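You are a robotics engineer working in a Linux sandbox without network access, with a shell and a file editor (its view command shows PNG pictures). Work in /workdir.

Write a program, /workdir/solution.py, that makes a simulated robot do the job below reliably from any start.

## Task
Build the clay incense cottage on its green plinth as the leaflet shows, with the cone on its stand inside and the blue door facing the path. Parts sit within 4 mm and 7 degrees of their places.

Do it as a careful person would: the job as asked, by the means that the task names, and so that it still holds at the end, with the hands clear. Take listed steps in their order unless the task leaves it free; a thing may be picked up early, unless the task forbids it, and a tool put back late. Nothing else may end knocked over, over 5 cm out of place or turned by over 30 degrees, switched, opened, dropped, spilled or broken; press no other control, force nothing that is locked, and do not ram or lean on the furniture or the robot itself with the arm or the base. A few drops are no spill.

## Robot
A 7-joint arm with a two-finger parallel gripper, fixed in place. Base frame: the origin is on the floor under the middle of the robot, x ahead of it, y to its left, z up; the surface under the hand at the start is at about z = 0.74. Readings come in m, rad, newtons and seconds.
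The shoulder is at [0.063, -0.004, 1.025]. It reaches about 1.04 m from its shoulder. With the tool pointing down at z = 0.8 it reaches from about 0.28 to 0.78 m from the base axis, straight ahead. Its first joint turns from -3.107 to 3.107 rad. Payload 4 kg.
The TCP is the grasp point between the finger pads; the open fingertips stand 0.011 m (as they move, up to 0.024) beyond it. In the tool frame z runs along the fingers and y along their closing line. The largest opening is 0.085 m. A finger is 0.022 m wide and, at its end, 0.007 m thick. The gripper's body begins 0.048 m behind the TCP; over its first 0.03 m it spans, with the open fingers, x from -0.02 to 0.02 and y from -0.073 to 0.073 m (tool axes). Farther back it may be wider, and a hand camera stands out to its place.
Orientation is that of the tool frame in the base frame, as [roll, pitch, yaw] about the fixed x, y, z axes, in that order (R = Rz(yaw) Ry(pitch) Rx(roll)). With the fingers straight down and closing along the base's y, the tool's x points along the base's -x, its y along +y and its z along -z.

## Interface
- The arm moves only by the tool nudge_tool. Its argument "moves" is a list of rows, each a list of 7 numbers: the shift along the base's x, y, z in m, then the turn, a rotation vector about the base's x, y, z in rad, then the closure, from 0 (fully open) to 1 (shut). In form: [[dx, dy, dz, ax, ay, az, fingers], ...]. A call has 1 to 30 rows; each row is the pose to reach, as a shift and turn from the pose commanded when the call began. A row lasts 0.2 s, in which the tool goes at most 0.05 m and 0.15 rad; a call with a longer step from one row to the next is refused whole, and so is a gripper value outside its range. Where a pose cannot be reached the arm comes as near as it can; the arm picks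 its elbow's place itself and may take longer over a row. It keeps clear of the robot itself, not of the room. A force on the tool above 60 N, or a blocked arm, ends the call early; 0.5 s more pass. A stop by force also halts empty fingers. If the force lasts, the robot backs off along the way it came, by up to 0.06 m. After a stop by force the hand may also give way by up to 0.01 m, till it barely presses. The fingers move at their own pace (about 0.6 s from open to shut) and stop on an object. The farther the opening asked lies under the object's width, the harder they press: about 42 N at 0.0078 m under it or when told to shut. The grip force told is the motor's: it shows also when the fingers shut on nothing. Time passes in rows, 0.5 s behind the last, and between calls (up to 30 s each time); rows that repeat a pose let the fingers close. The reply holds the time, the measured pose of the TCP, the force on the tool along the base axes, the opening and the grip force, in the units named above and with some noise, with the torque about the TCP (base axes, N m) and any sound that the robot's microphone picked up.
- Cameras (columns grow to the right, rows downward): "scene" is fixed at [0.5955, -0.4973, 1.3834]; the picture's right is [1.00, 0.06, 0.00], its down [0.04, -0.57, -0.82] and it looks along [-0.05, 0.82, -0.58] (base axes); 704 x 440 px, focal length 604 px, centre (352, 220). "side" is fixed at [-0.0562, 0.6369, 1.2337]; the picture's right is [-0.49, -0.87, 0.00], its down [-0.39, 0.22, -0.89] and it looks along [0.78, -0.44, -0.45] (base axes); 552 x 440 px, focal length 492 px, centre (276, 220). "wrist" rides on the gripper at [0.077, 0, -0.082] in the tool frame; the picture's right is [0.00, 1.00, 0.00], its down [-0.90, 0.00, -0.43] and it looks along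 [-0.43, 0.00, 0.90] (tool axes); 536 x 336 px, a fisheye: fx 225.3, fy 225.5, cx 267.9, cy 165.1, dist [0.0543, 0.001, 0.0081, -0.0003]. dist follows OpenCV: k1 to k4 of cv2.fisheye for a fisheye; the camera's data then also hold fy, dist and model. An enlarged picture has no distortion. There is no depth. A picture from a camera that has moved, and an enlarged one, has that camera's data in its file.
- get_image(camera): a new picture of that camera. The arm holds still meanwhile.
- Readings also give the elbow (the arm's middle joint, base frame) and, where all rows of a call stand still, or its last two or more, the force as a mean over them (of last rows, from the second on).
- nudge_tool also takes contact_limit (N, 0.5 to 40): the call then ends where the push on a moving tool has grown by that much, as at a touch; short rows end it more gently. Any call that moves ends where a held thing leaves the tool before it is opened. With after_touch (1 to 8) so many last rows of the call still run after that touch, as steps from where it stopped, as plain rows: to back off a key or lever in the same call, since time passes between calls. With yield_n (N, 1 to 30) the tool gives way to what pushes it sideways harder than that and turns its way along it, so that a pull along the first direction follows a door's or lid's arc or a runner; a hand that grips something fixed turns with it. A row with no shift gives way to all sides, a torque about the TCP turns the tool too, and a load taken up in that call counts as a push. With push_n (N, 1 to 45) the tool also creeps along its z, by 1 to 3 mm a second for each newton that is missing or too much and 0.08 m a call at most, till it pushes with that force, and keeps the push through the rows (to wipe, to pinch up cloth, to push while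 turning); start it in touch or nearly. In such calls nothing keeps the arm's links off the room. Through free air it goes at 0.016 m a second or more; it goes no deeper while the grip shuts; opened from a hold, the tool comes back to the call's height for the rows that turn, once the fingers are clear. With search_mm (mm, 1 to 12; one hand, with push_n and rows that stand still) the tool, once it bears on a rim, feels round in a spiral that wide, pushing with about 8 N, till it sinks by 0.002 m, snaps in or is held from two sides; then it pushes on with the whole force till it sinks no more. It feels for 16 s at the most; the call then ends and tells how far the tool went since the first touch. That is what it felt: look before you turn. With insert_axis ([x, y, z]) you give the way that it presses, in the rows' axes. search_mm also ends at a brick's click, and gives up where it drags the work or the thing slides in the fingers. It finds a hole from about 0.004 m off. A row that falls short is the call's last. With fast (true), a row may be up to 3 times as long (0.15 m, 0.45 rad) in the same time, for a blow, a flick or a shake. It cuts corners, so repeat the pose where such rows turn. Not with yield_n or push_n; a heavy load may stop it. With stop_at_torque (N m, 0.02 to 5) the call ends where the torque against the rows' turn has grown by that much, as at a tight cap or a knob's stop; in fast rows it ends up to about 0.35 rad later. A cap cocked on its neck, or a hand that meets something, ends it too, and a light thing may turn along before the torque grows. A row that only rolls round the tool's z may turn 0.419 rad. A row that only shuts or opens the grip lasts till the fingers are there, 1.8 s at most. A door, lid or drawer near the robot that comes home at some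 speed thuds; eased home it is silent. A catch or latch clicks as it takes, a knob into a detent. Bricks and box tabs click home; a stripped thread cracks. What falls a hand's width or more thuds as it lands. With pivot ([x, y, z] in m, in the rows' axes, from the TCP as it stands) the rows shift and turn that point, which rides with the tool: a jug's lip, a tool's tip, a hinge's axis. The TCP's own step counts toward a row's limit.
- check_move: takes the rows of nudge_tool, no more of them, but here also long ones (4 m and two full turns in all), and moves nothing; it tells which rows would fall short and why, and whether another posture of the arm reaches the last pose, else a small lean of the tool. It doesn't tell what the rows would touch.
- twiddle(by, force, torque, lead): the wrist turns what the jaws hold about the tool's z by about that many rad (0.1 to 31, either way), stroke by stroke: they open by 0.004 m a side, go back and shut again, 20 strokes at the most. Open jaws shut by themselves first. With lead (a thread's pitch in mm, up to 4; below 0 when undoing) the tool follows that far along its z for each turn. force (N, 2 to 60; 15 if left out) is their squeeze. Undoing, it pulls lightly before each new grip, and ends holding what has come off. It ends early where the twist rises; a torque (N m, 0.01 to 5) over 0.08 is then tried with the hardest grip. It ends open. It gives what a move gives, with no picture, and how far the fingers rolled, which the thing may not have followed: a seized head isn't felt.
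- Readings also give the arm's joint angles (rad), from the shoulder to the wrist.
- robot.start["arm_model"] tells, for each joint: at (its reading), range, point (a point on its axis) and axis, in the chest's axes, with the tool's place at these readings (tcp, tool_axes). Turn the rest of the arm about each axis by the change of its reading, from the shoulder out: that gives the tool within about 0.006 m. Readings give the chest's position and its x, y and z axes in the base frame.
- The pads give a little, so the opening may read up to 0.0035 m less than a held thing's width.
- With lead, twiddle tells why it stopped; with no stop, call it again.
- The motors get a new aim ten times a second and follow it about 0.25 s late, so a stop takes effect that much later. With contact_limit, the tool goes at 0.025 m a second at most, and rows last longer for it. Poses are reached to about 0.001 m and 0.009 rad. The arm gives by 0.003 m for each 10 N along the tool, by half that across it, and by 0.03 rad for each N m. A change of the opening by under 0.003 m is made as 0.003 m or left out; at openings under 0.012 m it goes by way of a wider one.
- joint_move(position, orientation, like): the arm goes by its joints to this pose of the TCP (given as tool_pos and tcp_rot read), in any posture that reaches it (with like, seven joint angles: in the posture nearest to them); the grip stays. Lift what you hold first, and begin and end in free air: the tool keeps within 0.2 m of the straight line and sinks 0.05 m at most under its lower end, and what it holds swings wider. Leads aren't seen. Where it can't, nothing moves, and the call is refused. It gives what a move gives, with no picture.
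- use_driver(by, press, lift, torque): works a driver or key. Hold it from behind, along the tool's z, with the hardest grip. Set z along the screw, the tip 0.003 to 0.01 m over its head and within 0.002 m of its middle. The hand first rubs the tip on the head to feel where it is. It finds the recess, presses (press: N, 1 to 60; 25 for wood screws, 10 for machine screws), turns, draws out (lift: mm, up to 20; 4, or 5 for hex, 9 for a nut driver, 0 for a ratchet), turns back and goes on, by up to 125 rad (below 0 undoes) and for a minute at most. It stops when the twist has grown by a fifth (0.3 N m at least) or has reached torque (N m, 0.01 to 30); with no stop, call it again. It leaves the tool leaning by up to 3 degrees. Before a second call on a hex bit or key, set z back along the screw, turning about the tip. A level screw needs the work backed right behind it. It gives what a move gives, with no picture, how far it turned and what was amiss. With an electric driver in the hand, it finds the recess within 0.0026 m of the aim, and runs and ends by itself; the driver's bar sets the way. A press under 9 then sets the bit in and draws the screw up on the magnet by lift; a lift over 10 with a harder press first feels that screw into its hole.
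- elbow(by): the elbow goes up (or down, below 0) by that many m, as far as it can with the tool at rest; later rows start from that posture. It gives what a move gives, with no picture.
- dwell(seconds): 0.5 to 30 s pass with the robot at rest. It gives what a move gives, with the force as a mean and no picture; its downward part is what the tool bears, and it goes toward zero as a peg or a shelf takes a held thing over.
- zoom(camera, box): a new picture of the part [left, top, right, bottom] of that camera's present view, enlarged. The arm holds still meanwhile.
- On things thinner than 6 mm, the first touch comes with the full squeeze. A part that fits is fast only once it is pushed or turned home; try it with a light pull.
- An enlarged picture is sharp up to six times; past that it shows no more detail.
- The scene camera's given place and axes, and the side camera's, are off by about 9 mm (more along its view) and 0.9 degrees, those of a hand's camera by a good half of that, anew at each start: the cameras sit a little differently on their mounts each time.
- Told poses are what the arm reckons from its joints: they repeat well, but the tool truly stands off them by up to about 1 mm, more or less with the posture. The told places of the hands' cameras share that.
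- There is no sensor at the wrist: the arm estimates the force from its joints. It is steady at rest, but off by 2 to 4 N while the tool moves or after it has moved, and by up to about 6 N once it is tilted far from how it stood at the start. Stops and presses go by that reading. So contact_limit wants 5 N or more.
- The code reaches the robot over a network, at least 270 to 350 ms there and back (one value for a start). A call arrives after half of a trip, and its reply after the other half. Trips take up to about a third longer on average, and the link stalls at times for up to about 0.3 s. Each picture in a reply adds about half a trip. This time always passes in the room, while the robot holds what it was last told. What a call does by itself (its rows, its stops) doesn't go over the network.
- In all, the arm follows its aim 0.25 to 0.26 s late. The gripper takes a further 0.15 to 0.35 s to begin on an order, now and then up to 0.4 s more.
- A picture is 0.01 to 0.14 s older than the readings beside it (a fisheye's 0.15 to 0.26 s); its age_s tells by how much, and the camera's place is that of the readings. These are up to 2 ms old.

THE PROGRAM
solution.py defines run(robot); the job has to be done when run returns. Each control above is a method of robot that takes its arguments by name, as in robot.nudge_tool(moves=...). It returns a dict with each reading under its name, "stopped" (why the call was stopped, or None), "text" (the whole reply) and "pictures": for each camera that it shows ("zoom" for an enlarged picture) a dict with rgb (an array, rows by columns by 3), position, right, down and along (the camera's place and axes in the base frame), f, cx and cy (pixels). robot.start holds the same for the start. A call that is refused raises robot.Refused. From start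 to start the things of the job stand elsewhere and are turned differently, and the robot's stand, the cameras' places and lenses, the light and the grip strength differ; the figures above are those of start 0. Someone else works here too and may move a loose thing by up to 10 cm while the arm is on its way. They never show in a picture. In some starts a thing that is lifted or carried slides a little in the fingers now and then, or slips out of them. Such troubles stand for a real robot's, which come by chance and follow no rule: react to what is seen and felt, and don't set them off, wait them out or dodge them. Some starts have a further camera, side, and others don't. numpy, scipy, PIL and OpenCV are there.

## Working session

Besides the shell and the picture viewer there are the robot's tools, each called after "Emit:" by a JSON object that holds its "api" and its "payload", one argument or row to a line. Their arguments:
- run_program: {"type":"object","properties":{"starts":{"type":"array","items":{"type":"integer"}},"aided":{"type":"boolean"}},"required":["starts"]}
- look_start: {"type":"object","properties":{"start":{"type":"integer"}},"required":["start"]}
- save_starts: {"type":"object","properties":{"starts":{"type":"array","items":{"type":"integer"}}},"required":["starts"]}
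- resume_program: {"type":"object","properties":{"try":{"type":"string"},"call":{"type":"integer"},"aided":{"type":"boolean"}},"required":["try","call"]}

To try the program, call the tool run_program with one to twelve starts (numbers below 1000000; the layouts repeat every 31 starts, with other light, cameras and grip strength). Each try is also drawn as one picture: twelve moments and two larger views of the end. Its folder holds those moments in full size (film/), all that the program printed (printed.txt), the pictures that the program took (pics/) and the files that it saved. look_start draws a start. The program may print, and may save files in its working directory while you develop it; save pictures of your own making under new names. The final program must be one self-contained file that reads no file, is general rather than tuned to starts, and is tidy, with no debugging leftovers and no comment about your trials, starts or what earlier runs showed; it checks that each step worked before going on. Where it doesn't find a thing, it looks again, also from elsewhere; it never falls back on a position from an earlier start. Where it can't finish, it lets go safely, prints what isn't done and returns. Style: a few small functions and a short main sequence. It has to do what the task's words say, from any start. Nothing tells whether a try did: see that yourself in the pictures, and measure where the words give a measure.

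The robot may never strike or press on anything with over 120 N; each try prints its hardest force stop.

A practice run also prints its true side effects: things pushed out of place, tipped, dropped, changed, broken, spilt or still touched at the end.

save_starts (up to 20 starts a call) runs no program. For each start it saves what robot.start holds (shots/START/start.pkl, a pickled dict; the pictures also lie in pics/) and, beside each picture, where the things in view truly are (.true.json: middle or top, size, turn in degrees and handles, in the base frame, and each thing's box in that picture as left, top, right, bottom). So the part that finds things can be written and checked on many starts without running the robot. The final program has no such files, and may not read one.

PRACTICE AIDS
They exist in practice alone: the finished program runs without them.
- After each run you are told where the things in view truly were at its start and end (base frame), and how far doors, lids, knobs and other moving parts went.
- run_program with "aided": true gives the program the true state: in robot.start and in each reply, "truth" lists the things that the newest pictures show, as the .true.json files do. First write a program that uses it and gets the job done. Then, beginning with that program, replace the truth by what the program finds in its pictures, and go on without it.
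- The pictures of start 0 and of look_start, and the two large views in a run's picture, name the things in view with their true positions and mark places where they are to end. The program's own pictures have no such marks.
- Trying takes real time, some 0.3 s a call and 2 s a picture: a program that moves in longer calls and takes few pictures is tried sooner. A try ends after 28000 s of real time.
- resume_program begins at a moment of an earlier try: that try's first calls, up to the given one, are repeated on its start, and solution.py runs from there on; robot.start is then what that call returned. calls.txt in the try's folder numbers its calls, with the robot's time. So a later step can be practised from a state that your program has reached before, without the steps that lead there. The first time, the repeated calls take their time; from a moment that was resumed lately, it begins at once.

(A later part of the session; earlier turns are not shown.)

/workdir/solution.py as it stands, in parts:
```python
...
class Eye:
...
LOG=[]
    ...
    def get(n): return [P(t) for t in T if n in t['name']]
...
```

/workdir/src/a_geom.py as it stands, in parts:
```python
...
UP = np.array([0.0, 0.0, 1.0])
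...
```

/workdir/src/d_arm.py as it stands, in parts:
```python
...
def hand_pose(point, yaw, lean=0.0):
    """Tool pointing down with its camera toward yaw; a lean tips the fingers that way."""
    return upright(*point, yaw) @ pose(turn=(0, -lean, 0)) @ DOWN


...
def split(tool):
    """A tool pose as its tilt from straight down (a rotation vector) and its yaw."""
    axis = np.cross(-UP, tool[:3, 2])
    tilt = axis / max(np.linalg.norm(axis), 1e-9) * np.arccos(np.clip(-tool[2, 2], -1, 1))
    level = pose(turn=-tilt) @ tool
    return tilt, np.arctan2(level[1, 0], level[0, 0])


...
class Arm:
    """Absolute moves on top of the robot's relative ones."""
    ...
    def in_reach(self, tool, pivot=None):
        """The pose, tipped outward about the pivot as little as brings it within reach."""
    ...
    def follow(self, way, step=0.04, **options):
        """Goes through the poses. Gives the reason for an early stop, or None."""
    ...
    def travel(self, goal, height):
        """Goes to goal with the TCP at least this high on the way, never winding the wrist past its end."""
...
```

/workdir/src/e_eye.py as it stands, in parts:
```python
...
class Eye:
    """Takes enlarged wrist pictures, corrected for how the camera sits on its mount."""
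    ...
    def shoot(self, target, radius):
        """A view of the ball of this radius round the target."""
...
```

Emit:
{"api": "run_program", "payload": {
  "starts": [1,2,3,4,5,6],
  "aided": true
}}

```text
start 1: the program ran to its end; ended at 464 s after 364 calls; force stops 0; side effects: none; picture: runs/012_start1/film.png
truly, at the start (base frame, m): cottage plinth middle [0.671, 0.245, 0.75], turned -82.0 degrees; grooved post middle [0.594, 0.111, 0.78], turned 36.0 degrees; grooved post middle [0.467, 0.275, 0.78], turned 117.0 degrees; grooved post middle [0.593, 0.476, 0.78], turned -168.0 degrees; grooved post middle [0.625, 0.008, 0.78], turned 14.0 degrees; square window wall middle [0.323, 0.465, 0.778], turned 47.0 degrees; door wall middle [0.354, 0.436, 0.778], turned 47.0 degrees; square window wall middle [0.384, 0.407, 0.778], turned 47.0 degrees; round window wall middle [0.415, 0.379, 0.778], turned 47.0 degrees; incense stand middle [0.342, 0.311, 0.752], turned 160.0 degrees; incense cone middle [0.488, 0.329, 0.755], turned 136.0 degrees; cottage roof middle [0.784, 0.057, 0.779], turned -40.0 degrees; cottage chimney middle [0.532, 0.307, 0.755], turned 109.0 degrees; spacer block middle [0.12, 0.658, 0.758], turned -45.0 degrees; slotted drying block middle [0.369, 0.422, 0.749], turned -43.0 degrees
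truly, at the end (base frame, m): cottage plinth middle [0.671, 0.245, 0.75], turned -82.0 degrees; grooved post middle [0.642, 0.283, 0.786], turned 9.0 degrees; grooved post middle [0.709, 0.292, 0.786], turned 99.0 degrees; grooved post middle [0.653, 0.199, 0.786], turned -172.0 degrees; grooved post middle [0.721, 0.209, 0.786], turned 8.0 degrees; square window wall middle [0.675, 0.287, 0.791], turned 7.0 degrees; door wall middle [0.648, 0.241, 0.791], turned 97.0 degrees; square window wall middle [0.687, 0.204, 0.791], turned 9.0 degrees; round window wall middle [0.715, 0.251, 0.791], turned 98.0 degrees; incense stand middle [0.681, 0.245, 0.758], turned 128.0 degrees; incense cone middle [0.681, 0.244, 0.78], turned 128.0 degrees; cottage roof middle [0.68, 0.246, 0.857], turned -82.0 degrees; cottage chimney middle [0.681, 0.246, 0.903], turned 97.0 degrees; cottage leaflet middle [0.825, 0.497, 0.873], turned -50.0 degrees; slotted drying block middle [0.369, 0.421, 0.749], turned -43.0 degrees
3085 -1.1637 -1.1833] 0.04607139287354168 0.9803921568627451
== square wall lean 0.0 twists -0.0778515994873179 -0.17313889667343085
moved by [0. 0. 0.]
found [0.2201 0.106  0.    ] 0.9823008849557522
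None
grip 0.0059 [-0.0201  0.394  -0.2   ]
    A square wall in hand [ 0.3  1.1 34.3] 47.0 0 0.0059
None
None
post [ 43.0988 -34.1096 -12.    ] 0.30612244897959184
post [ 41.6131  33.965  -12.    ] 0.4307692307692308
None
    B square wall in hand [ 0.3  1.2 34.5] 9.0 0 0.0059
  peck (0, 0) [-0.2  0.  71.2] [-0.1  0.3  2.5] stopped in row 17: t
    C square wall in hand [-0.2  1.3 34.1] 9.0 0 0.0059
placed [-0.1385 -0.8381 -0.7905] -0.3401177518320242 0.970873786407767
== door wall lean 0.0 twists -0.15689949494795963 1.3232549156299918
moved by [0. 0. 0.]
found [-0.4951 -0.6635  0.    ] 0.9652777777777778
None
grip 0.0059 [-0.5049  0.1635 -0.3   ]
    A door wall in hand [ 0.3  1.2 34.2] 47.0 0 0.0059
None
None
post [-41.5139 -33.4473 -12.    ] 0.4714285714285714
post [ 41.4003 -35.0049 -12.    ] 0.25
None
    B door wall in hand [-0.9  0.1 34.2] 97.0 0 0.0059
  peck (0, 0) [-0.3  0.4 70.7] [-0.3 -0.5  2.7] stopped in row 17: t
    C door wall in hand [-0.7  0.5 34.2] 97.0 0 0.0059
placed [-0.5568 -0.9132 -0.6434] 0.37934166024482985 0.9847328244274809
== roof lean 0.1 twists 0.8267846742788687 -0.24686690130363464
moved by [0. 0. 0.]
found [0.4247 0.1489 0.    ] 0.7124183006535948
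None
grip 0.0281 [ 0.4355 -0.3114  0.0192]
    A roof in hand [-4.   1.1 43.3] -40.0 0 0.0281
None
None
post [-46.8221 -36.7771 -12.    ] 0.03333333333333333
post [-41.095   33.7944 -12.    ] 0.32857142857142857
post [ 42.6794 -36.3739 -12.    ] 0.06557377049180328
post [ 41.8458  33.8669 -12.    ] 0.3235294117647059
None
    B roof in hand [-3.   1.5 43.5] -82.0 0 0.0281
  peck (0, 0) [-0.4 -0.4 11.3] [0.4 0.  2.5] stopped in row 5: th
    C roof in hand [-2.7  1.2 43.3] -82.0 0 0.0281
placed [ 0.6684  0.8721 -0.4098] 0.07440464644543952 0.9932885906040269
== chimney lean 0.0 twists 0.0169325196536958 0.02758492981219307
moved by [0. 0. 0.]
found [0.1332 0.1313 0.    ] 0.990990990990991
None
grip 0.0192 [-0.2332  0.0687 -0.3   ]
    A chimney in hand [ 0.1  1.7 22.2] 108.0 2 0.0192
None
None
on [0.0033 0.0012 0.    ] 0.9938271604938271
None
    B chimney in hand [ 0.3  1.7 21.5] 97.0 2 0.0192
  peck (0, 0) [-0.   0.4 13.2] [0.4 0.1 4.9] stopped in row 5: th
    C chimney in hand [ 0.1  1.6 22. ] 97.0 2 0.0192
placed [-0.6981 -0.4923  4.3746] 0.4518109346665485 0.9912280701754386

start 2: the program ran to its end; ended at 514 s after 358 calls; force stops 0; side effects: none; picture: runs/012_start2/film.png
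truly, at the start (base frame, m): cottage plinth middle [0.548, 0.36, 0.75], turned 51.0 degrees; grooved post middle [0.318, 0.227, 0.78], turned -72.0 degrees; grooved post middle [0.736, 0.292, 0.78], turned -154.0 degrees; grooved post middle [0.562, 0.193, 0.78], turned -110.0 degrees; grooved post middle [0.488, 0.102, 0.78], turned -141.0 degrees; square window wall middle [0.281, 0.419, 0.778], turned 45.0 degrees; door wall middle [0.31, 0.39, 0.778], turned 45.0 degrees; square window wall middle [0.34, 0.36, 0.778], turned 45.0 degrees; round window wall middle [0.37, 0.33, 0.778], turned 45.0 degrees; incense stand middle [0.222, 0.452, 0.752], turned 39.0 degrees; incense cone middle [0.36, 0.249, 0.755], turned 17.0 degrees; cottage roof middle [0.687, 0.137, 0.779], turned -71.0 degrees; cottage chimney middle [0.192, 0.346, 0.755], turned 124.0 degrees; slotted drying block middle [0.325, 0.375, 0.749], turned -45.0 degrees
truly, at the end (base frame, m): cottage plinth middle [0.548, 0.36, 0.75], turned 51.0 degrees; grooved post middle [0.54, 0.313, 0.786], turned -40.0 degrees; grooved post middle [0.487, 0.355, 0.786], turned -130.0 degrees; grooved post middle [0.594, 0.378, 0.786], turned -39.0 degrees; grooved post middle [0.54, 0.421, 0.786], turned -129.0 degrees; square window wall middle [0.514, 0.335, 0.791], turned -39.0 degrees; door wall middle [0.566, 0.345, 0.791], turned 50.0 degrees; square window wall middle [0.566, 0.399, 0.791], turned -39.0 degrees; round window wall middle [0.513, 0.388, 0.791], turned 50.0 degrees; incense stand middle [0.54, 0.367, 0.758], turned 5.0 degrees; incense cone middle [0.54, 0.367, 0.78], turned 6.0 degrees; cottage roof middle [0.54, 0.368, 0.857], turned -130.0 degrees; cottage chimney middle [0.539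, 0.368, 0.903], turned 96.0 degrees; slotted drying block middle [0.325, 0.375, 0.749], turned -45.0 degrees; cottage leaflet middle [0.835, 0.423, 0.873], turned -45.0 degrees
002  0.1413 -1.3324] -0.004849474618294156 0.9607843137254902
== square wall lean 0.0 twists -0.12445110218702293 -1.3526093919769164
moved by [0. 0. 0.]
found [1.4573 1.1451 0.    ] 0.991304347826087
None
grip 0.0061 [-0.0573 -0.0451  0.    ]
    A square wall in hand [-1.7 -0.3 34.5] 45.0 0 0.0061
None
None
post [ 41.9192 -34.4639 -12.    ] 0.5
post [ 41.9499  34.0762 -12.    ] 0.6470588235294118
None
    B square wall in hand [-1.6  0.6 34.7] -39.0 0 0.0061
  peck (0, 0) [-0.2  0.1 71.2] [ 0.1 -0.6  0.4] stopped in row 17: t
    C square wall in hand [-2.  -0.3 34.8] -39.0 0 0.0061
placed [-0.8472 -0.259  -0.7254] -0.16935819551810083 0.9805825242718447
== door wall lean 0.0 twists -0.21540893326219868 0.28713745878682984
moved by [0. 0. 0.]
found [1.6522 0.8199 0.    ] 0.9863013698630136
None
grip 0.0061 [-0.2522 -0.3199 -0.5   ]
    A door wall in hand [-1.3 -0.6 34. ] 45.0 0 0.0061
None
None
post [-41.2067 -33.5781 -12.    ] 0.46153846153846156
post [ 42.4554 -34.3604 -12.    ] 0.6805555555555556
None
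    B door wall in hand [-1.  -0.7 34.7] 50.0 0 0.0061
  peck (0, 0) [-0.  -0.2 70.9] [ 0.  -0.1  0.2] stopped in row 17: t
    C door wall in hand [-1.3 -1.  34.1] 50.0 0 0.0061
placed [-0.2088  0.0372 -0.1484] 0.0585576782770341 0.9924242424242424
== roof lean 0.0 twists 0.11622156859988442 -1.3375819978022918
moved by [0. 0. 0.]
found [0.903  0.2771 0.    ] 0.9036144578313253
None
grip 0.0282 [ 0.097  -0.3771  0.4   ]
    A roof in hand [-0.9 -0.6 42.9] -71.0 0 0.0282
None
None
post [-41.6511 -33.9191 -12.    ] 0.3924050632911392
post [-41.4781  33.8675 -12.    ] 0.11290322580645161
post [ 42.4966 -34.5544 -12.    ] 0.4
post [ 42.9798  34.1528 -12.    ] 0.1111111111111111
None
    B roof in hand [-1.1  0.6 42.4] -130.0 0 0.0282
  peck (0, 0) [ 0.6  0.4 10.8] [-0.2 -0.  -0.2] stopped in row 6: th
    C roof in hand [-1.6  0.4 42.6] -130.0 0 0.0282
placed [ 0.0015 -0.872   0.941 ] -0.26957407863751126 0.9937888198757764
== chimney lean 0.0 twists -0.08926623834934855 -0.03473270956607877
moved by [0. 0. 0.]
found [0.5481 1.3763 0.    ] 0.9910714285714286
None
grip 0.0198 [-0.1481 -0.5763  0.4   ]
    A chimney in hand [-0.9 -0.  22.9] 124.0 0 0.0198
None
None
on [-0.3506 -0.1102  0.    ] 0.9880239520958084
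None
    B chimney in hand [-1.3 -0.6 23.2] 96.0 0 0.0198
  peck (0, 0) [ 0.2  0.2 13.2] [ 0.4 -0.4  1.3] stopped in row 6: th
    C chimney in hand [-1.7 -0.9 23.1] 96.0 0 0.0198
placed [0.5611 0.4599 3.983 ] -0.21593801310363017 0.9911504424778761

start 3: the program ran to its end; ended at 507 s after 370 calls; force stops 0; side effects: none; picture: runs/012_start3/film.png
truly, at the start (base frame, m): cottage plinth middle [0.571, 0.365, 0.75], turned -177.0 degrees; grooved post middle [0.821, 0.168, 0.78], turned 58.0 degrees; grooved post middle [0.647, 0.075, 0.78], turned -116.0 degrees; grooved post middle [0.74, 0.073, 0.78], turned -80.0 degrees; grooved post middle [0.482, 0.156, 0.78], turned 63.0 degrees; square window wall middle [0.255, 0.468, 0.778], turned 29.0 degrees; door wall middle [0.275, 0.432, 0.778], turned 29.0 degrees; square window wall middle [0.295, 0.395, 0.778], turned 29.0 degrees; round window wall middle [0.315, 0.358, 0.778], turned 29.0 degrees; incense stand middle [0.512, 0.681, 0.752], turned 170.0 degrees; incense cone middle [0.451, 0.237, 0.755], turned 67.0 degrees; cottage roof middle [0.71, 0.245, 0.779], turned 43.0 degrees; cottage chimney middle [0.478, 0.538, 0.755], turned -57.0 degrees; slotted drying block middle [0.285, 0.413, 0.749], turned -61.0 degrees; hand crank middle [0.159, 0.693, 0.751], turned 45.0 degrees; spacer block middle [0.05, 0.728, 0.758], turned -45.0 degrees
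truly, at the end (base frame, m): cottage plinth middle [0.571, 0.365, 0.75], turned -177.0 degrees; grooved post middle [0.611, 0.391, 0.786], turned 93.0 degrees; grooved post middle [0.615, 0.324, 0.786], turned -87.0 degrees; grooved post middle [0.527, 0.387, 0.786], turned -87.0 degrees; grooved post middle [0.531, 0.319, 0.786], turned 3.0 degrees; square window wall middle [0.613, 0.358, 0.791], turned 92.0 degrees; door wall middle [0.569, 0.389, 0.791], turned 3.0 degrees; square window wall middle [0.528, 0.353, 0.791], turned 93.0 degrees; round window wall middle [0.572, 0.321, 0.791], turned 3.0 degrees; incense stand middle [0.57, 0.355, 0.758], turned 153.0 degrees; incense cone middle [0.571, 0.356, 0.78], turned 63.0 degrees; cottage roof middle [0.57, 0.355, 0.857], turned 3.0 degrees; cottage chimney middle [0.57, 0.356, 0.903], turned -74.0 degrees; slotted drying block middle [0.285, 0.413, 0.749], turned -61.0 degrees; cottage leaflet middle [0.801, 0.512, 0.873], turned -35.0 degrees
re wall in hand [-0.2 -0.2 33.7] 92.0 0 0.0059
placed [  2.043   -0.0436 -10.7054] -0.32047798726967364 0.9381443298969072
== square wall lean 0.0 twists -0.5276644219802327 0.9729919422680862
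moved by [0. 0. 0.]
found [-0.6502  0.7052  0.    ] 0.9824561403508771
None
grip 0.0059 [-0.6498 -0.2052  0.3   ]
    A square wall in hand [ 1.1  0.1 34.8] 28.0 0 0.0059
None
None
post [ 42.7231 -33.6421 -12.    ] 0.49230769230769234
post [ 41.9208  34.1375 -12.    ] 0.47058823529411764
None
    B square wall in hand [ 1.   0.8 34.1] 94.0 0 0.0059
  peck (0, 0) [ 0.   0.9 70.7] [0.1 0.2 1.6] stopped in row 17: t
    C square wall in hand [ 0.9  0.1 34.7] 93.0 1 0.0059
placed [ 1.9589  0.8951 -7.6256] -0.8307051942823115 0.95
== door wall lean 0.0 twists -0.6025789123439695 -0.6047746546482182
moved by [0. 0. 0.]
found [-0.9443  0.4158  0.    ] 0.9793103448275862
None
grip 0.0059 [-0.3557 -0.0158  0.5   ]
    A door wall in hand [ 0.9  0.7 35. ] 28.0 1 0.0059
None
None
post [-42.408  -34.3048 -12.    ] 0.5833333333333334
post [ 41.7356 -33.8855 -12.    ] 0.44
None
    B door wall in hand [ 0.3  0.5 34.6] 3.0 0 0.0059
  peck (0, 0) [-0.3 -0.1 70.9] [-0.3  0.1  1.6] stopped in row 17: t
    C door wall in hand [ 0.5  0.7 34.8] 3.0 0 0.0059
placed [ 0.7352 -0.1089 -5.162 ] -0.49920945587561266 0.9296875
== roof lean 0.0 twists 0.3902214567636162 -0.5597805635088182
moved by [0. 0. 0.]
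found [-1.1136  0.319   0.    ] 0.9879518072289156
None
grip 0.028 [ 0.2136 -0.319   0.1   ]
    A roof in hand [ 1.1  0.8 42.6] 43.0 0 0.028
None
None
post [-42.3729 -34.1042 -12.    ] 0.4
post [-41.5485  33.1732 -12.    ] 0.3855421686746988
post [ 41.901  -33.8988 -12.    ] 0.0
post [ 41.3965  34.3892 -12.    ] 0.0
None
    B roof in hand [ 0.6  0.6 42.8] 3.0 0 0.028
  peck (0, 0) [ 0.2 -0.4 10.9] [-0.2 -0.2  1.9] stopped in row 5: th
    C roof in hand [ 0.5  0.5 42.5] 3.0 0 0.028
placed [-0.4227  0.3057  0.4729] -0.2745485219077345 0.9877300613496932
== chimney lean 0.0 twists -0.07230408476720829 -0.04176795292518598
moved by [0. 0. 0.]
found [-1.3381  0.5777  0.    ] 0.990990990990991
None
grip 0.0196 [-0.0619  0.3223  0.9   ]
    A chimney in hand [ 0.4  0.3 23.4] -58.0 2 0.0196
None
None
on [-0.4719  0.4733  0.    ] 0.9940476190476191
None
    B chimney in hand [-0.2 -0.7 23.5] -74.0 2 0.0196
  peck (0, 0) [-0.1  0.  13.3] [0.6 0.7 3.3] stopped in row 6: th
    C chimney in hand [-0.3 -0.2 23.4] -74.0 2 0.0192
placed [-1.0993 -0.1292  4.057 ] -0.5309057502242013 0.9912280701754386

start 4: the program ran to its end; ended at 519 s after 377 calls; force stops 0; side effects: none; picture: runs/012_start4/film.png
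truly, at the start (base frame, m): cottage plinth middle [0.66, 0.227, 0.75], turned -35.0 degrees; grooved post middle [0.737, 0.113, 0.78], turned -38.0 degrees; grooved post middle [0.704, 0.03, 0.78], turned 163.0 degrees; grooved post middle [0.801, 0.329, 0.78], turned -86.0 degrees; grooved post middle [0.549, 0.165, 0.78], turned 61.0 degrees; square window wall middle [0.435, 0.45, 0.778], turned 38.0 degrees; door wall middle [0.461, 0.417, 0.778], turned 38.0 degrees; square window wall middle [0.487, 0.384, 0.778], turned 38.0 degrees; round window wall middle [0.513, 0.351, 0.778], turned 38.0 degrees; incense stand middle [0.54, 0.475, 0.752], turned 142.0 degrees; incense cone middle [0.587, 0.422, 0.755], turned -131.0 degrees; cottage roof middle [0.899, 0.024, 0.779], turned -136.0 degrees; cottage chimney middle [0.614, 0.358, 0.755], turned -42.0 degrees; slotted drying block middle [0.474, 0.401, 0.749], turned -52.0 degrees
truly, at the end (base frame, m): cottage plinth middle [0.661, 0.227, 0.75], turned -35.0 degrees; grooved post middle [0.612, 0.231, 0.786], turned -35.0 degrees; grooved post middle [0.651, 0.287, 0.786], turned -125.0 degrees; grooved post middle [0.681, 0.183, 0.786], turned -35.0 degrees; grooved post middle [0.72, 0.238, 0.786], turned 55.0 degrees; square window wall middle [0.632, 0.258, 0.791], turned 55.0 degrees; door wall middle [0.647, 0.206, 0.791], turned -35.0 degrees; square window wall middle [0.701, 0.21, 0.791], turned 55.0 degrees; round window wall middle [0.686, 0.262, 0.791], turned -35.0 degrees; incense stand middle [0.667, 0.234, 0.758], turned 115.0 degrees; incense cone middle [0.668, 0.233, 0.78], turned -141.0 degrees; cottage roof middle [0.666, 0.234, 0.857], turned 145.0 degrees; cottage chimney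 middle [0.667, 0.233, 0.903], turned -46.0 degrees; slotted drying block middle [0.474, 0.401, 0.749], turned -52.0 degrees; cottage leaflet middle [0.959, 0.433, 0.873], turned -55.0 degrees
one
post [ 42.2924 -33.9459 -12.    ] 0.5
post [ 42.5058  33.8429 -12.    ] 0.6923076923076923
None
    B square wall in hand [-0.1 -1.  35. ] 55.0 0 0.0061
  peck (0, 0) [ 0.  -0.7 71.2] [-0.4 -0.2  0.2] stopped in row 17: t
    C square wall in hand [ 0.6 -1.1 35.4] 55.0 0 0.0061
placed [-0.4607 -1.213  -0.9974] 0.023960273860256027 0.9805825242718447
== door wall lean 0.0 twists -0.14161062864695984 -0.9485614097766426
moved by [0. 0. 0.]
found [ 1.0488 -1.1848  0.    ] 0.9929577464788732
None
grip 0.0061 [-0.2488 -0.1152  0.1   ]
    A door wall in hand [-0.5 -0.7 34.6] 38.0 1 0.0061
None
None
post [-41.4683 -33.7967 -12.    ] 0.5283018867924528
post [ 42.5388 -34.0603 -12.    ] 0.6086956521739131
None
    B door wall in hand [-0.  -0.9 34.3] -35.0 0 0.0061
  peck (0, 0) [ 0.3  0.2 71.2] [ 0.5  0.6 68.1] stopped in row 3: th
  peck (0.7, 0) [ 0.7 -0.6 71. ] [ 0.9 -0.2 68.2] stopped in row 3: th
  peck (-0.7, 0) [-0.2  0.2 71.1] [-0.6  0.   0.1] stopped in row 17: t
    C door wall in hand [-0.3 -0.  34.5] -35.0 0 0.0061
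placed [ 1.5079 -1.0121 -4.5592] -0.22392169923607244 0.937007874015748
== roof lean 0.6000000000000001 twists 0.9121619822821332 -1.248331592785517
moved by [0. 0. 0.]
found [ 0.2136 -1.6543  0.    ] 0.71875
None
grip 0.0279 [ 0.4652  0.7541 -0.3065]
    A roof in hand [-18.1  -0.4  41.4] -136.0 0 0.0279
None
None
post [-42.4218 -35.708  -12.    ] 0.14285714285714285
post [-41.4367  34.7507 -12.    ] 0.17647058823529413
post [ 42.381  -34.3288 -12.    ] 0.0
post [ 42.4694  34.9013 -12.    ] 0.07936507936507936
None
    B roof in hand [-19.1  -0.1  41.6] 145.0 0 0.0279
  peck (0, 0) [-0.5 -0.2 10.3] [-0.3 -0.9  1.4] stopped in row 6: th
    C roof in hand [-19.7   0.4  41.7] 145.0 0 0.0279
placed [-1.2985 -0.0785  1.4322] -0.050455652371850096 0.6474358974358975
== chimney lean 0.0 twists 0.00238014802474229 0.06925869098926629
moved by [0. 0. 0.]
found [ 1.5424 -1.1444  0.    ] 0.990990990990991
stopped in row 4: the force on the tool changed by as much as was asked; the commanded pose now lies on the row's line, as far along as the tool got
grip 0.0195 [ 0.8576 -1.8556 12.2   ]
    A chimney in hand [ 0.1 -1.  34.7] -38.0 0 0.0195
None
None
on [0.3614 0.9378 0.    ] 0.9820359281437125
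None
    B chimney in hand [ 0.8 -1.  35.1] -46.0 1 0.0195
  peck (0, 0) [ 0.2  0.3 12.6] [-0.1  0.5  1.1] stopped in row 6: th
    C chimney in hand [-0.1 -0.9 35. ] -46.0 1 0.0195
placed [ 0.9831 -0.1609  3.0456] 0.06344103524831553 0.9911504424778761

start 5: the program ran to its end; ended at 500 s after 366 calls; force stops 0; side effects: none; picture: runs/012_start5/film.png
truly, at the start (base frame, m): cottage plinth middle [0.552, 0.161, 0.75], turned -47.0 degrees; grooved post middle [0.663, 0.394, 0.78], turned -31.0 degrees; grooved post middle [0.725, 0.086, 0.78], turned -129.0 degrees; grooved post middle [0.716, 0.012, 0.78], turned -28.0 degrees; grooved post middle [0.851, 0.08, 0.78], turned 79.0 degrees; square window wall middle [0.453, 0.449, 0.778], turned 47.0 degrees; door wall middle [0.483, 0.42, 0.778], turned 47.0 degrees; square window wall middle [0.514, 0.392, 0.778], turned 47.0 degrees; round window wall middle [0.545, 0.363, 0.778], turned 47.0 degrees; incense stand middle [0.68, 0.256, 0.752], turned 133.0 degrees; incense cone middle [0.698, 0.529, 0.755], turned -170.0 degrees; cottage roof middle [0.759, 0.206, 0.779], turned -140.0 degrees; cottage chimney middle [0.636, 0.303, 0.755], turned 125.0 degrees
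truly, at the end (base frame, m): cottage plinth middle [0.552, 0.161, 0.75], turned -47.0 degrees; grooved post middle [0.506, 0.176, 0.786], turned -47.0 degrees; grooved post middle [0.555, 0.222, 0.786], turned -137.0 degrees; grooved post middle [0.563, 0.114, 0.786], turned 43.0 degrees; grooved post middle [0.613, 0.16, 0.786], turned 132.0 degrees; square window wall middle [0.531, 0.199, 0.791], turned 43.0 degrees; door wall middle [0.534, 0.146, 0.791], turned -47.0 degrees; square window wall middle [0.588, 0.138, 0.791], turned 43.0 degrees; round window wall middle [0.584, 0.192, 0.791], turned -47.0 degrees; incense stand middle [0.56, 0.168, 0.758], turned 118.0 degrees; incense cone middle [0.697, 0.53, 0.755], turned -168.0 degrees; cottage roof middle [0.559, 0.169, 0.857], turned 133.0 degrees; cottage chimney middle [0.559, 0.17, 0.903], turned 121.0 degrees; slotted drying block middle [0.499, 0.406, 0.749], turned -43.0 degrees
893 0.49606817017118754
moved by [0. 0. 0.]
found [0.7916 0.5474 0.    ] 0.9823008849557522
None
grip 0.0061 [-0.2916 -0.3474 -0.3   ]
    A square wall in hand [-0.7 -0.3 34.2] 47.0 0 0.0061
None
None
post [ 41.5364 -33.0823 -12.    ] 0.40425531914893614
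post [ 41.8747  34.4132 -12.    ] 0.5522388059701493
None
    B square wall in hand [-0.5  0.  40.4] 42.0 2 0.0061
  peck (0, 0) [ 1.  -0.  75.2] [ 1.3 -0.4 75.1] stopped in row 3: th
  peck (0.7, 0) [ 1.  -0.2 75. ] [-0.1  0.2 74.8] stopped in row 3: th
  peck (-0.7, 0) [-1.3  0.2 71.5] [-2.1  0.6  8.1] stopped in row 16: t
    C square wall in hand [-0.3  0.4 40.9] 43.0 1 0.0061
placed [ 0.1148  0.5014 -1.2102] 0.2792655491054624 0.9801980198019802
== door wall lean 0.0 twists 0.038465288878102744 -1.1165261713963135
moved by [0. 0. 0.]
found [1.1439 1.1553 0.    ] 0.9861111111111112
None
grip 0.0061 [ 0.1561 -0.3553 -0.2   ]
    A door wall in hand [-0.8  0.5 34.3] 46.0 0 0.0061
None
None
post [-41.9675 -33.3749 -12.    ] 0.4
post [ 41.1513 -33.6463 -12.    ] 0.5142857142857142
None
    B door wall in hand [-0.3 -0.2 41. ] -48.0 0 0.0061
  peck (0, 0) [ 0.2 -0.1 70.7] [ 0.2 -0.   7.8] stopped in row 16: t
    C door wall in hand [-0.3 -0.1 40.7] -48.0 0 0.0061
placed [ 0.9544  0.36   -5.0499] -0.23152416790671693 0.9921259842519685
== roof lean 0.1 twists 0.42998528297752303 -1.20186999383362
moved by [0. 0. 0.]
found [0.9129 1.3014 0.    ] 0.9867549668874173
None
grip 0.0279 [-0.2859  0.1715  0.2192]
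    A roof in hand [-3.7 -0.1 43.5] -140.0 0 0.0279
None
None
post [-41.7203 -33.8753 -12.    ] 0.0
post [-41.6166  33.7343 -12.    ] 0.0
post [ 41.3543 -33.5414 -12.    ] 0.36486486486486486
post [ 41.5765  34.0001 -12.    ] 0.39436619718309857
None
    B roof in hand [-4.1 -0.2 43.2] 133.0 0 0.0279
  peck (0, 0) [-0.7  0.2 10.8] [-0.4 -0.4  1.2] stopped in row 6: th
    C roof in hand [-4.1  0.6 43.3] 133.0 0 0.0279
placed [ 1.3269 -1.269   0.2625] 0.11362195956119181 0.9931972789115646
== chimney lean 0.0 twists 0.1266019935716054 -0.09915373950513606
moved by [0. 0. 0.]
found [0.3743 1.0939 0.    ] 0.990990990990991
None
grip 0.0201 [-0.2743  0.0061  0.2   ]
    A chimney in hand [-0.8 -0.5 22.7] 125.0 1 0.0201
None
None
on [ 0.0783 -0.2476  0.    ] 0.99375
None
    B chimney in hand [-0.9 -0.  20.3] 121.0 0 0.019
  peck (0, 0) [-0.2  0.4 12.1] [-0.1 -0.1  0.7] stopped in row 6: th
    C chimney in hand [-0.8  0.2 20.3] 121.0 0 0.019
placed [0.4784 0.2007 3.626 ] 0.7671746381614161 0.9910714285714286

start 6: the program ran to its end; ended at 491 s after 363 calls; force stops 0; side effects: none; picture: runs/012_start6/film.png
truly, at the start (base frame, m): cottage plinth middle [0.583, 0.23, 0.75], turned -45.0 degrees; grooved post middle [0.729, 0.251, 0.78], turned -50.0 degrees; grooved post middle [0.563, 0.084, 0.78], turned 52.0 degrees; grooved post middle [0.445, 0.277, 0.78], turned 85.0 degrees; grooved post middle [0.482, 0.337, 0.78], turned -145.0 degrees; square window wall middle [0.273, 0.404, 0.778], turned 58.0 degrees; door wall middle [0.309, 0.382, 0.778], turned 58.0 degrees; square window wall middle [0.344, 0.36, 0.778], turned 58.0 degrees; round window wall middle [0.38, 0.337, 0.778], turned 58.0 degrees; incense stand middle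 [0.69, 0.299, 0.752], turned 34.0 degrees; incense cone middle [0.401, 0.475, 0.755], turned -71.0 degrees; cottage roof middle [0.765, 0.118, 0.779], turned -53.0 degrees; cottage chimney middle [0.487, 0.163, 0.755], turned 28.0 degrees
truly, at the end (base frame, m): cottage plinth middle [0.583, 0.23, 0.75], turned -45.0 degrees; grooved post middle [0.732, 0.291, 0.75], turned 26.0 degrees; grooved post middle [0.585, 0.291, 0.786], turned 45.0 degrees; grooved post middle [0.596, 0.182, 0.786], turned 135.0 degrees; grooved post middle [0.644, 0.231, 0.786], turned -135.0 degrees; square window wall middle [0.561, 0.266, 0.791], turned 44.0 degrees; door wall middle [0.566, 0.211, 0.791], turned -45.0 degrees; square window wall middle [0.621, 0.207, 0.791], turned 45.0 degrees; round window wall middle [0.616, 0.26, 0.791], turned -45.0 degrees; incense stand middle [0.688, 0.299, 0.752], turned 33.0 degrees; incense cone middle [0.591, 0.236, 0.761], turned -89.0 degrees; cottage roof middle [0.591, 0.236, 0.857], turned -45.0 degrees; cottage chimney middle [0.592, 0.235, 0.903], turned 30.0 degrees; slotted drying block middle [0.327, 0.371, 0.749], turned -32.0 degrees; cottage leaflet middle [0.758, 0.494, 0.873], turned -42.0 degrees
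09 0.1154 0.0401] 0.0334970265105678 0.9809523809523809
== square wall lean 0.0 twists 0.10908116563445969 0.4338000837584568
moved by [0. 0. 0.]
found [ 0.5226 -1.4155  0.    ] 0.9739130434782609
None
grip 0.006 [-0.0226 -1.0845 -0.2   ]
    A square wall in hand [ 1.6 -0.2 34.3] 58.0 1 0.006
None
None
post [ 42.0662 -33.8424 -12.    ] 0.4716981132075472
post [ 41.9821  33.9733 -12.    ] 0.6029411764705882
None
    B square wall in hand [ 1.4 -0.1 34.7] 45.0 0 0.006
  peck (0, 0) [ 0.3  0.  71.3] [-0.1  0.2  1.3] stopped in row 17: t
    C square wall in hand [ 1.3 -0.5 34.2] 45.0 0 0.006
placed [-0.0045 -0.3412 -0.4699] 0.06324410486751122 0.9904761904761905
== door wall lean 0.0 twists 0.018789450659720153 -1.1804329572581178
moved by [0. 0. 0.]
found [-0.1452 -1.0066  0.    ] 0.9793103448275862
None
grip 0.006 [ 0.5452 -0.3934  0.1   ]
    A door wall in hand [ 0.1 -0.3 34.6] 59.0 0 0.006
None
None
post [-42.0097 -33.8844 -12.    ] 0.0
post [ 42.1482 -34.0485 -12.    ] 0.5507246376811594
None
    B door wall in hand [ 0.3 -0.3 35. ] -45.0 0 0.006
  peck (0, 0) [-0.1 -0.7 71.2] [-0.6 -0.4  1.7] stopped in row 17: t
    C door wall in hand [ 0.1 -0.2 34.9] -45.0 0 0.006
placed [ 0.5442 -1.2473 -0.6257] 0.018081047633660453 0.9924242424242424
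== roof lean 0.0 twists 0.4798869722192629 0.36805935486674235
moved by [0. 0. 0.]
found [ 0.1543 -0.5347  0.    ] 0.9880239520958084
None
grip 0.028 [-0.6543  0.3347  0.3   ]
    A roof in hand [ 0.9  0.4 42.7] -53.0 0 0.028
None
None
post [-42.8054 -32.1625 -12.    ] 0.03225806451612903
post [-41.4188  34.3034 -12.    ] 0.4177215189873418
post [ 41.4213 -33.6963 -12.    ] 0.11475409836065574
post [ 41.948   33.8313 -12.    ] 0.379746835443038
None
    B roof in hand [ 0.9  0.5 42.2] -45.0 0 0.028
  peck (0, 0) [ 0.4 -0.5 11.5] [ 0.5 -0.7  1.2] stopped in row 6: th
    C roof in hand [ 1.3  0.2 42.5] -45.0 0 0.028
placed [ 1.5156 -0.9288  0.7335] -0.2211197110741563 0.9939024390243902
== chimney lean 0.0 twists 0.12387558278561173 0.10471728201811681
moved by [0. 0. 0.]
found [-0.0086 -0.3475  0.    ] 0.990990990990991
None
grip 0.0192 [ 0.2086 -0.0525  0.3   ]
    A chimney in hand [ 0.8  0.2 22.8] 28.0 2 0.0192
None
None
on [-0.1358 -0.0027  0.    ] 0.9940476190476191
None
    B chimney in hand [ 0.7  0.4 22.9] 30.0 2 0.0192
  peck (0, 0) [ 0.   0.4 13.1] [0.2 0.7 2.9] stopped in row 6: th
    C chimney in hand [ 0.7  1.  23. ] 30.0 2 0.0192
placed [ 0.1807 -0.7668  3.5072] -0.03404024516499026 0.9912280701754386
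```

```bash
cd /workdir; for s in 1 2 3 4 5 6; do echo "### $s"; grep -E '^!!|^cal' runs/012_start$s/printed.txt | cut -c1-330;  grep 'moved by' runs/012_start$s/printed.txt | grep -v '\[0. 0. 0.\]'; python3 - <<EOF
import re,numpy as np
A={}
for l in open('runs/012_start$s/printed.txt'):
    m=re.match(r'\s+([ABC]) (.*) in hand \[(.*)\] (\S+) (\S+) (\S+)',l)
    if m:
        v=np.array(m[3].split(),float)
        if m[1]=='A': a=v; ta=m[5]
        elif np.abs(v-a).max()>2 or int(m[5])>2: print('  slide',m[1],m[2],(v-a).round(1),'tilt',ta,m[5],m[6])
    if 'peck' in l and '(0, 0)' not in l: print(l.rstrip())
EOF
done; grep -A12 '^clock' runs/012_start1/printed.txt | head -14 | cut -c1-200
```

```text
### 1
cal [0.6809 0.2469 0.7553] [ 0.      0.     -1.4276] 0.9915611814345991 [0.005  0.0051 0.0057] [-0.0009  0.0029  0.0006]
moved by [ 0. -1.  0.]
### 2
cal [0.541  0.3667 0.7579] [0.     0.     0.8847] 0.9772727272727273 [ 0.0075 -0.0019 -0.0066] [-0.0018  0.0037  0.0027]
### 3
cal [0.5702 0.3554 0.7563] [-0.     -0.     -3.0932] 0.9868995633187773 [-0.0014  0.0049 -0.0055] [ 0.0065 -0.0078  0.0186]
moved by [0. 1. 0.]
### 4
cal [0.6669 0.2335 0.7578] [ 0.      0.     -0.6119] 0.9908675799086758 [ 0.0036  0.0072 -0.0139] [ 0.0063 -0.0003  0.0071]
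  peck (0.7, 0) [ 0.9 -0.2 16. ] [ 0.2  0.7 11.8] stopped in row 4: th
  peck (-0.7, 0) [-0.4  0.2 15. ] [-0.1  0.8  1.3] stopped in row 6: th
  peck (0.7, 0) [ 0.6 -0.6 70.3] [ 1.9  0.9 67.9] stopped in row 4: th
  peck (-0.7, 0) [-0.9 -0.2 71.1] [-0.8  0.3  0.3] stopped in row 17: t
  peck (0.7, 0) [ 0.7 -0.6 71. ] [ 0.9 -0.2 68.2] stopped in row 3: th
  peck (-0.7, 0) [-0.2  0.2 71.1] [-0.6  0.   0.1] stopped in row 17: t
### 5
cal [0.5599 0.1683 0.7566] [ 0.    0.   -0.82] 0.9711934156378601 [ 0.0038 -0.0022  0.01  ] [ 0.0069 -0.005  -0.0006]
  slide B cone [ 182.1 -316.8  121.8] tilt 0 0 0.0
  slide C cone [ 189.6 -320.4   98.7] tilt 0 0 0.0
  slide B square wall [0.2 0.3 6.2] tilt 0 2 0.0061
  peck (0.7, 0) [ 1.  -0.2 75. ] [-0.1  0.2 74.8] stopped in row 3: th
  peck (-0.7, 0) [-1.3  0.2 71.5] [-2.1  0.6  8.1] stopped in row 16: t
  slide C square wall [0.4 0.7 6.7] tilt 0 1 0.0061
  slide B door wall [ 0.5 -0.7  6.7] tilt 0 0 0.0061
  slide C door wall [ 0.5 -0.6  6.4] tilt 0 0 0.0061
  slide B chimney [-0.1  0.5 -2.4] tilt 1 0 0.019
  slide C chimney [ 0.   0.7 -2.4] tilt 1 0 0.019
### 6
cal [0.5902 0.2358 0.7565] [ 0.      0.     -0.7842] 0.9908675799086758 [-0.0006  0.0048 -0.0072] [-0.0055 -0.0056  0.0063]
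!! 115.8 None {'clock': 115.8, 'tool_pos': [0.7269, 0.2929, 0.8458], 'tcp_rot': [3.123, 0.003, 2.042], 'wrist_force': [0.1, 0.2, -0.1], 'opening': 0.042, 'grip_force': 0.1, 'out of reach, approached as far as the arm can': 'row 1 (row 1: joint 4 at its end (1 is at the shoulder); short by 0.003 m and 0.017 rad)', "joints allow a
!! 117.0 None {'clock': 117.0, 'tool_pos': [0.7268, 0.293, 0.8461], 'tcp_rot': [3.126, 0.005, 2.051], 'wrist_force': [-0.2, 0.0, 0.6], 'opening': 0.042, 'grip_force': 0.0, 'out of reach, approached as far as the arm can': 'row 1 (row 1: joint 4 at its end (1 is at the shoulder); short by 0.003 m and 0.017 rad)', "joints allow a 
!! 118.1 None {'clock': 118.1, 'tool_pos': [0.7267, 0.293, 0.8444], 'tcp_rot': [3.127, 0.005, 2.04], 'wrist_force': [-0.5, 0.3, 0.3], 'opening': 0.042, 'grip_force': 0.0, 'out of reach, approached as far as the arm can': 'row 1 (row 1: joint 4 at its end (1 is at the shoulder); short by 0.003 m and 0.017 rad)', "joints allow a t
!! 125.8 None {'clock': 125.8, 'tool_pos': [0.7263, 0.2935, 0.8284], 'tcp_rot': [3.136, -0.002, 2.051], 'wrist_force': [-0.9, -0.2, 0.6], 'opening': 0.0, 'grip_force': 27.8, 'out of reach, approached as far as the arm can': 'row 3 (row 3: joint 4 at its end (1 is at the shoulder); short by 0.007 m and 0.0 rad)', "joints allow a 
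moved by [ 3. 40.  0.]
  slide B stand [116.9  -4.8  23.7] tilt 0 0 0.0
  slide C stand [116.4  -4.9  -3.5] tilt 0 0 0.0
  slide B post [-35.2 -92.6  -5.3] tilt 90 0 0.0
  slide C post [-35.3 -92.5 -33. ] tilt 90 0 0.0
  peck (0.7, 0) [ 0.6 -0.2 70.8] [ 1.1  0.7 69.5] stopped in row 3: th
  peck (-0.7, 0) [-1.2  0.2 70.9] [-0.4  0.4  1.6] stopped in row 17: t
clock: 54.3
tool_pos: [0.6808, 0.2467, 0.7824]
tcp_rot: [3.138, 0.003, 0.407]
wrist_force: [-0.9, -0.3, 2.7]
wrist_torque: [0.04, 0.1, -0.03]
opening: 0.0316
grip_force: 22.0
joint angles: [0.618, 1.175, 0.714, 0.86, -0.675, 1.292, 0.33]
elbow: [0.3821, 0.22, 1.1829]
joints allow a turn about the tool's z of: [3.491, -3.142]
chest position: [-0.0002, -0.0, 1.0248]
chest axes: [[1.0, 0.0, 0.0], [0.0, 1.0, 0.0], [0.0, 0.0, 1.0]]
stopped in row 6: the force on the tool changed by as much as was asked; the commanded pose now lies on the row's line, as far along as the tool got
```

```bash
cd /workdir; sed -n '/== cone/,/== post/p' runs/012_start5/printed.txt | cut -c1-200; sed -n '1,/== cone/p' runs/012_start6/printed.txt | cut -c1-200 | grep -v '^[a-z_ ]*:'; grep -A14 -m1 '== post' runs/012_start6/printed.txt | cut -c1-150; python3 - <<'EOF'
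import pickle,cv2,numpy as np
ims=[]
for s,idx in ((5,'cone'),(6,'stand'),(6,'post'),(5,'square')):
    L=pickle.load(open(f'runs/012_start{s}/log.pkl','rb'))
    sel=[e for e in L if idx in e['tag'] and e['tag'][0] in 'tABC']
    sel=sel[:4] if idx!='square' else sel[4:8]
    for e in sel:
        im=cv2.resize(e['rgb'],(268,268),interpolation=cv2.INTER_AREA).copy(); cv2.putText(im,f"{s} "+e['tag'],(4,16),0,.55,(255,255,0),2); ims.append(im)
rows=[np.hstack(ims[i:i+4]) for i in range(0,16,4)]
cv2.imwrite('tmp/inhand.png',np.vstack(rows)[...,::-1])
EOF
```

```text
== cone lean 0.4 twists 0.006914629256285387 -0.12903044963935884
moved by [0. 0. 0.]
found [0.2335 0.9382 0.    ] 0.9866666666666667
stopped in row 3: the force on the tool changed by as much as was asked; the commanded pose now lies on the row's line, as far along as the tool got
grip 0.0 [ 0.1937 -0.7589 20.4715]
    A cone in hand [-11.3  -1.7  38.9] -168.0 0 0.0
None
None
on [0.0945 0.193  0.    ] 0.9932432432432432
None
    B cone in hand [ 170.8 -318.5  160.7] -168.0 0 0.0
  peck (0, 0) [-0.4 -0.1  8.7] [ 0.4  0.  -8.6] None
    C cone in hand [ 178.3 -322.1  137.6] -168.0 0 0.0
placed [ 0. -0.  0.] -3.9639966310213127e-16 0.0
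== post lean 0.1 twists 0.4713109774524469 0.4018105247391093
None
None
None
None
None
cal [0.5902 0.2358 0.7565] [ 0.      0.     -0.7842] 0.9908675799086758 [-0.0006  0.0048 -0.0072] [-0.0055 -0.0056  0.0063]
== stand lean 0.0 twists -0.11163495581815752 0.10625996706759189
moved by [0. 0. 0.]
found [-0.5401 -0.5567  0.    ] 0.9942196531791907
joints allow a turn about the tool's z of: [3.142, -3.316]
stopped in row 4: the force on the tool changed by as much as was asked; the commanded pose now lies on the row's line, as far along as the tool got
stopped in row 4: the force on the tool changed by as much as was asked; the commanded pose now lies on the row's line, as far along as the tool got
grip 0.0 [-0.3599 -0.0433 17.5   ]
    A stand in hand [ 1.1 -0.3 43. ] 34.0 0 0.0
None
None
plinth [-0.0393  0.0142  0.    ] 0.9875
None
    B stand in hand [118.   -5.1  66.7] 33.0 0 0.0
  peck (0, 0) [ 0.4 -0.9 14.9] [-1.4  0.5 -8. ] None
    C stand in hand [117.5  -5.2  39.5] 33.0 0 0.0
placed [-0.  0.  0.] 2.5264185589190937e-15 0.0
== cone lean 0.0 twists -0.09322773555071251 0.10618799333100437
== post lean 0.0 twists 0.3390988815670144 0.31755903788401785
moved by [ 3. 40.  0.]
found [-2.7475  3.5678  0.    ] 0.14601769911504425
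!! 115.8 None {'clock': 115.8, 'tool_pos': [0.7269, 0.2929, 0.8458], 'tcp_rot': [3.123, 0.003, 2.042], 'wrist_force': [0.1, 0.2, -0.1], 'opening': 0.0
out of reach, approached as far as the arm can: row 1 (row 1: joint 4 at its end (1 is at the shoulder); short by 0.003 m and 0.017 rad)
joints allow a turn about the tool's 
!! 117.0 None {'clock': 117.0, 'tool_pos': [0.7268, 0.293, 0.8461], 'tcp_rot': [3.126, 0.005, 2.051], 'wrist_force': [-0.2, 0.0, 0.6], 'opening': 0.04
out of reach, approached as far as the arm can: row 1 (row 1: joint 4 at its end (1 is at the shoulder); short by 0.003 m and 0.017 rad)
joints allow a turn about the tool's 
!! 118.1 None {'clock': 118.1, 'tool_pos': [0.7267, 0.293, 0.8444], 'tcp_rot': [3.127, 0.005, 2.04], 'wrist_force': [-0.5, 0.3, 0.3], 'opening': 0.042
out of reach, approached as far as the arm can: row 1 (row 1: joint 4 at its end (1 is at the shoulder); short by 0.003 m and 0.017 rad)
joints allow a turn about the tool's 
None
grip 0.0 [-1.7525 -0.7678  0.6   ]
    A post in hand [-4.8  2.5 66.1] 26.0 90 0.0
```

View /workdir/tmp/inhand.png

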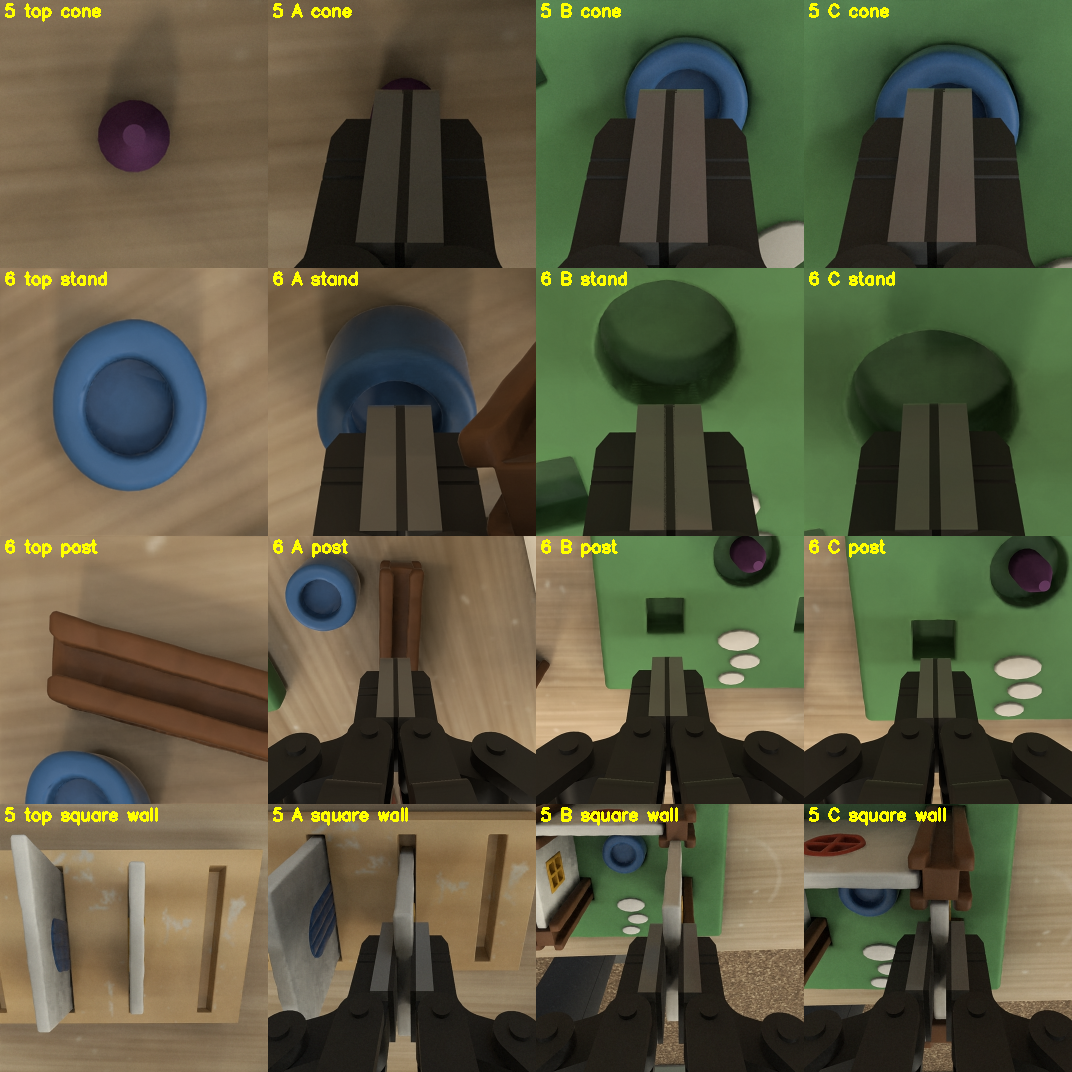

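```bash
cd /workdir; cat > src/z_cap.py <<'EOF'

import pickle
def run(robot):
    arm=Arm(robot); eye=Eye(robot,arm); LOG=[]
    st=[(.42,b) for b in (75,40,5)]+[(.70,b) for b in (-12,10,32,54)]
    for r,b in st:
        b=np.radians(b); p=np.r_[arm.shoulder[:2]+r*np.array([np.cos(b),np.sin(b)]),.74]
        tool=hand_pose((0,0,0),b,.18)
        tool[:3,3]=p+UP*.42-tool[:3,:3]@eye.told[:3,3]
        tool=arm.in_reach(tool,p)
        arm.travel(tool,1.0); arm.follow([arm.aim])
        v=eye.shoot(p,.25)
        LOG.append(dict(p=p,rgb=v.rgb,told=v.told,f=v.f,centre=v.centre,tool=arm.now,truth=robot.get_image(camera='wrist')['truth'] if b>.5 and r>.5 else []))
    pickle.dump((LOG,robot.start['truth']),open('log.pkl','wb'))
EOF
cat src/a_geom.py src/b_shapes.py src/c_see.py src/d_arm.py src/e_eye.py src/z_cap.py > solution.py
python3 - <<'EOF'
import json,glob,numpy as np
P=[]
for s in range(20):
    seen={}
    for f in glob.glob(f'/workdir/shots/{s}/pics/*.true.json'):
        d=json.load(open(f)); L=d if isinstance(d,list) else d.get('things',d)
        for t in L: seen[(t['name'],tuple(t['centre']))]=t
    for t in seen.values():
        if any(k in t['name'] for k in ('post','wall','incense','roof','chimney','plinth')): P.append(t['centre'][:2])
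P=np.array(P)-[.06,0]; r=np.hypot(*P.T); b=np.degrees(np.arctan2(P[:,1],P[:,0]))
for lo in np.arange(.25,.95,.1):
    m=(r>lo)&(r<=lo+.1)
    if m.any(): print(round(lo,2),m.sum(),b[m].min().round(),b[m].max().round())
EOF
```

```text
0.25 5 22.0 45.0
0.35 35 -13.0 69.0
0.45 91 -6.0 70.0
0.55 60 -31.0 64.0
0.65 52 -22.0 58.0
0.75 16 -8.0 58.0
0.85 1 1.0 1.0
```

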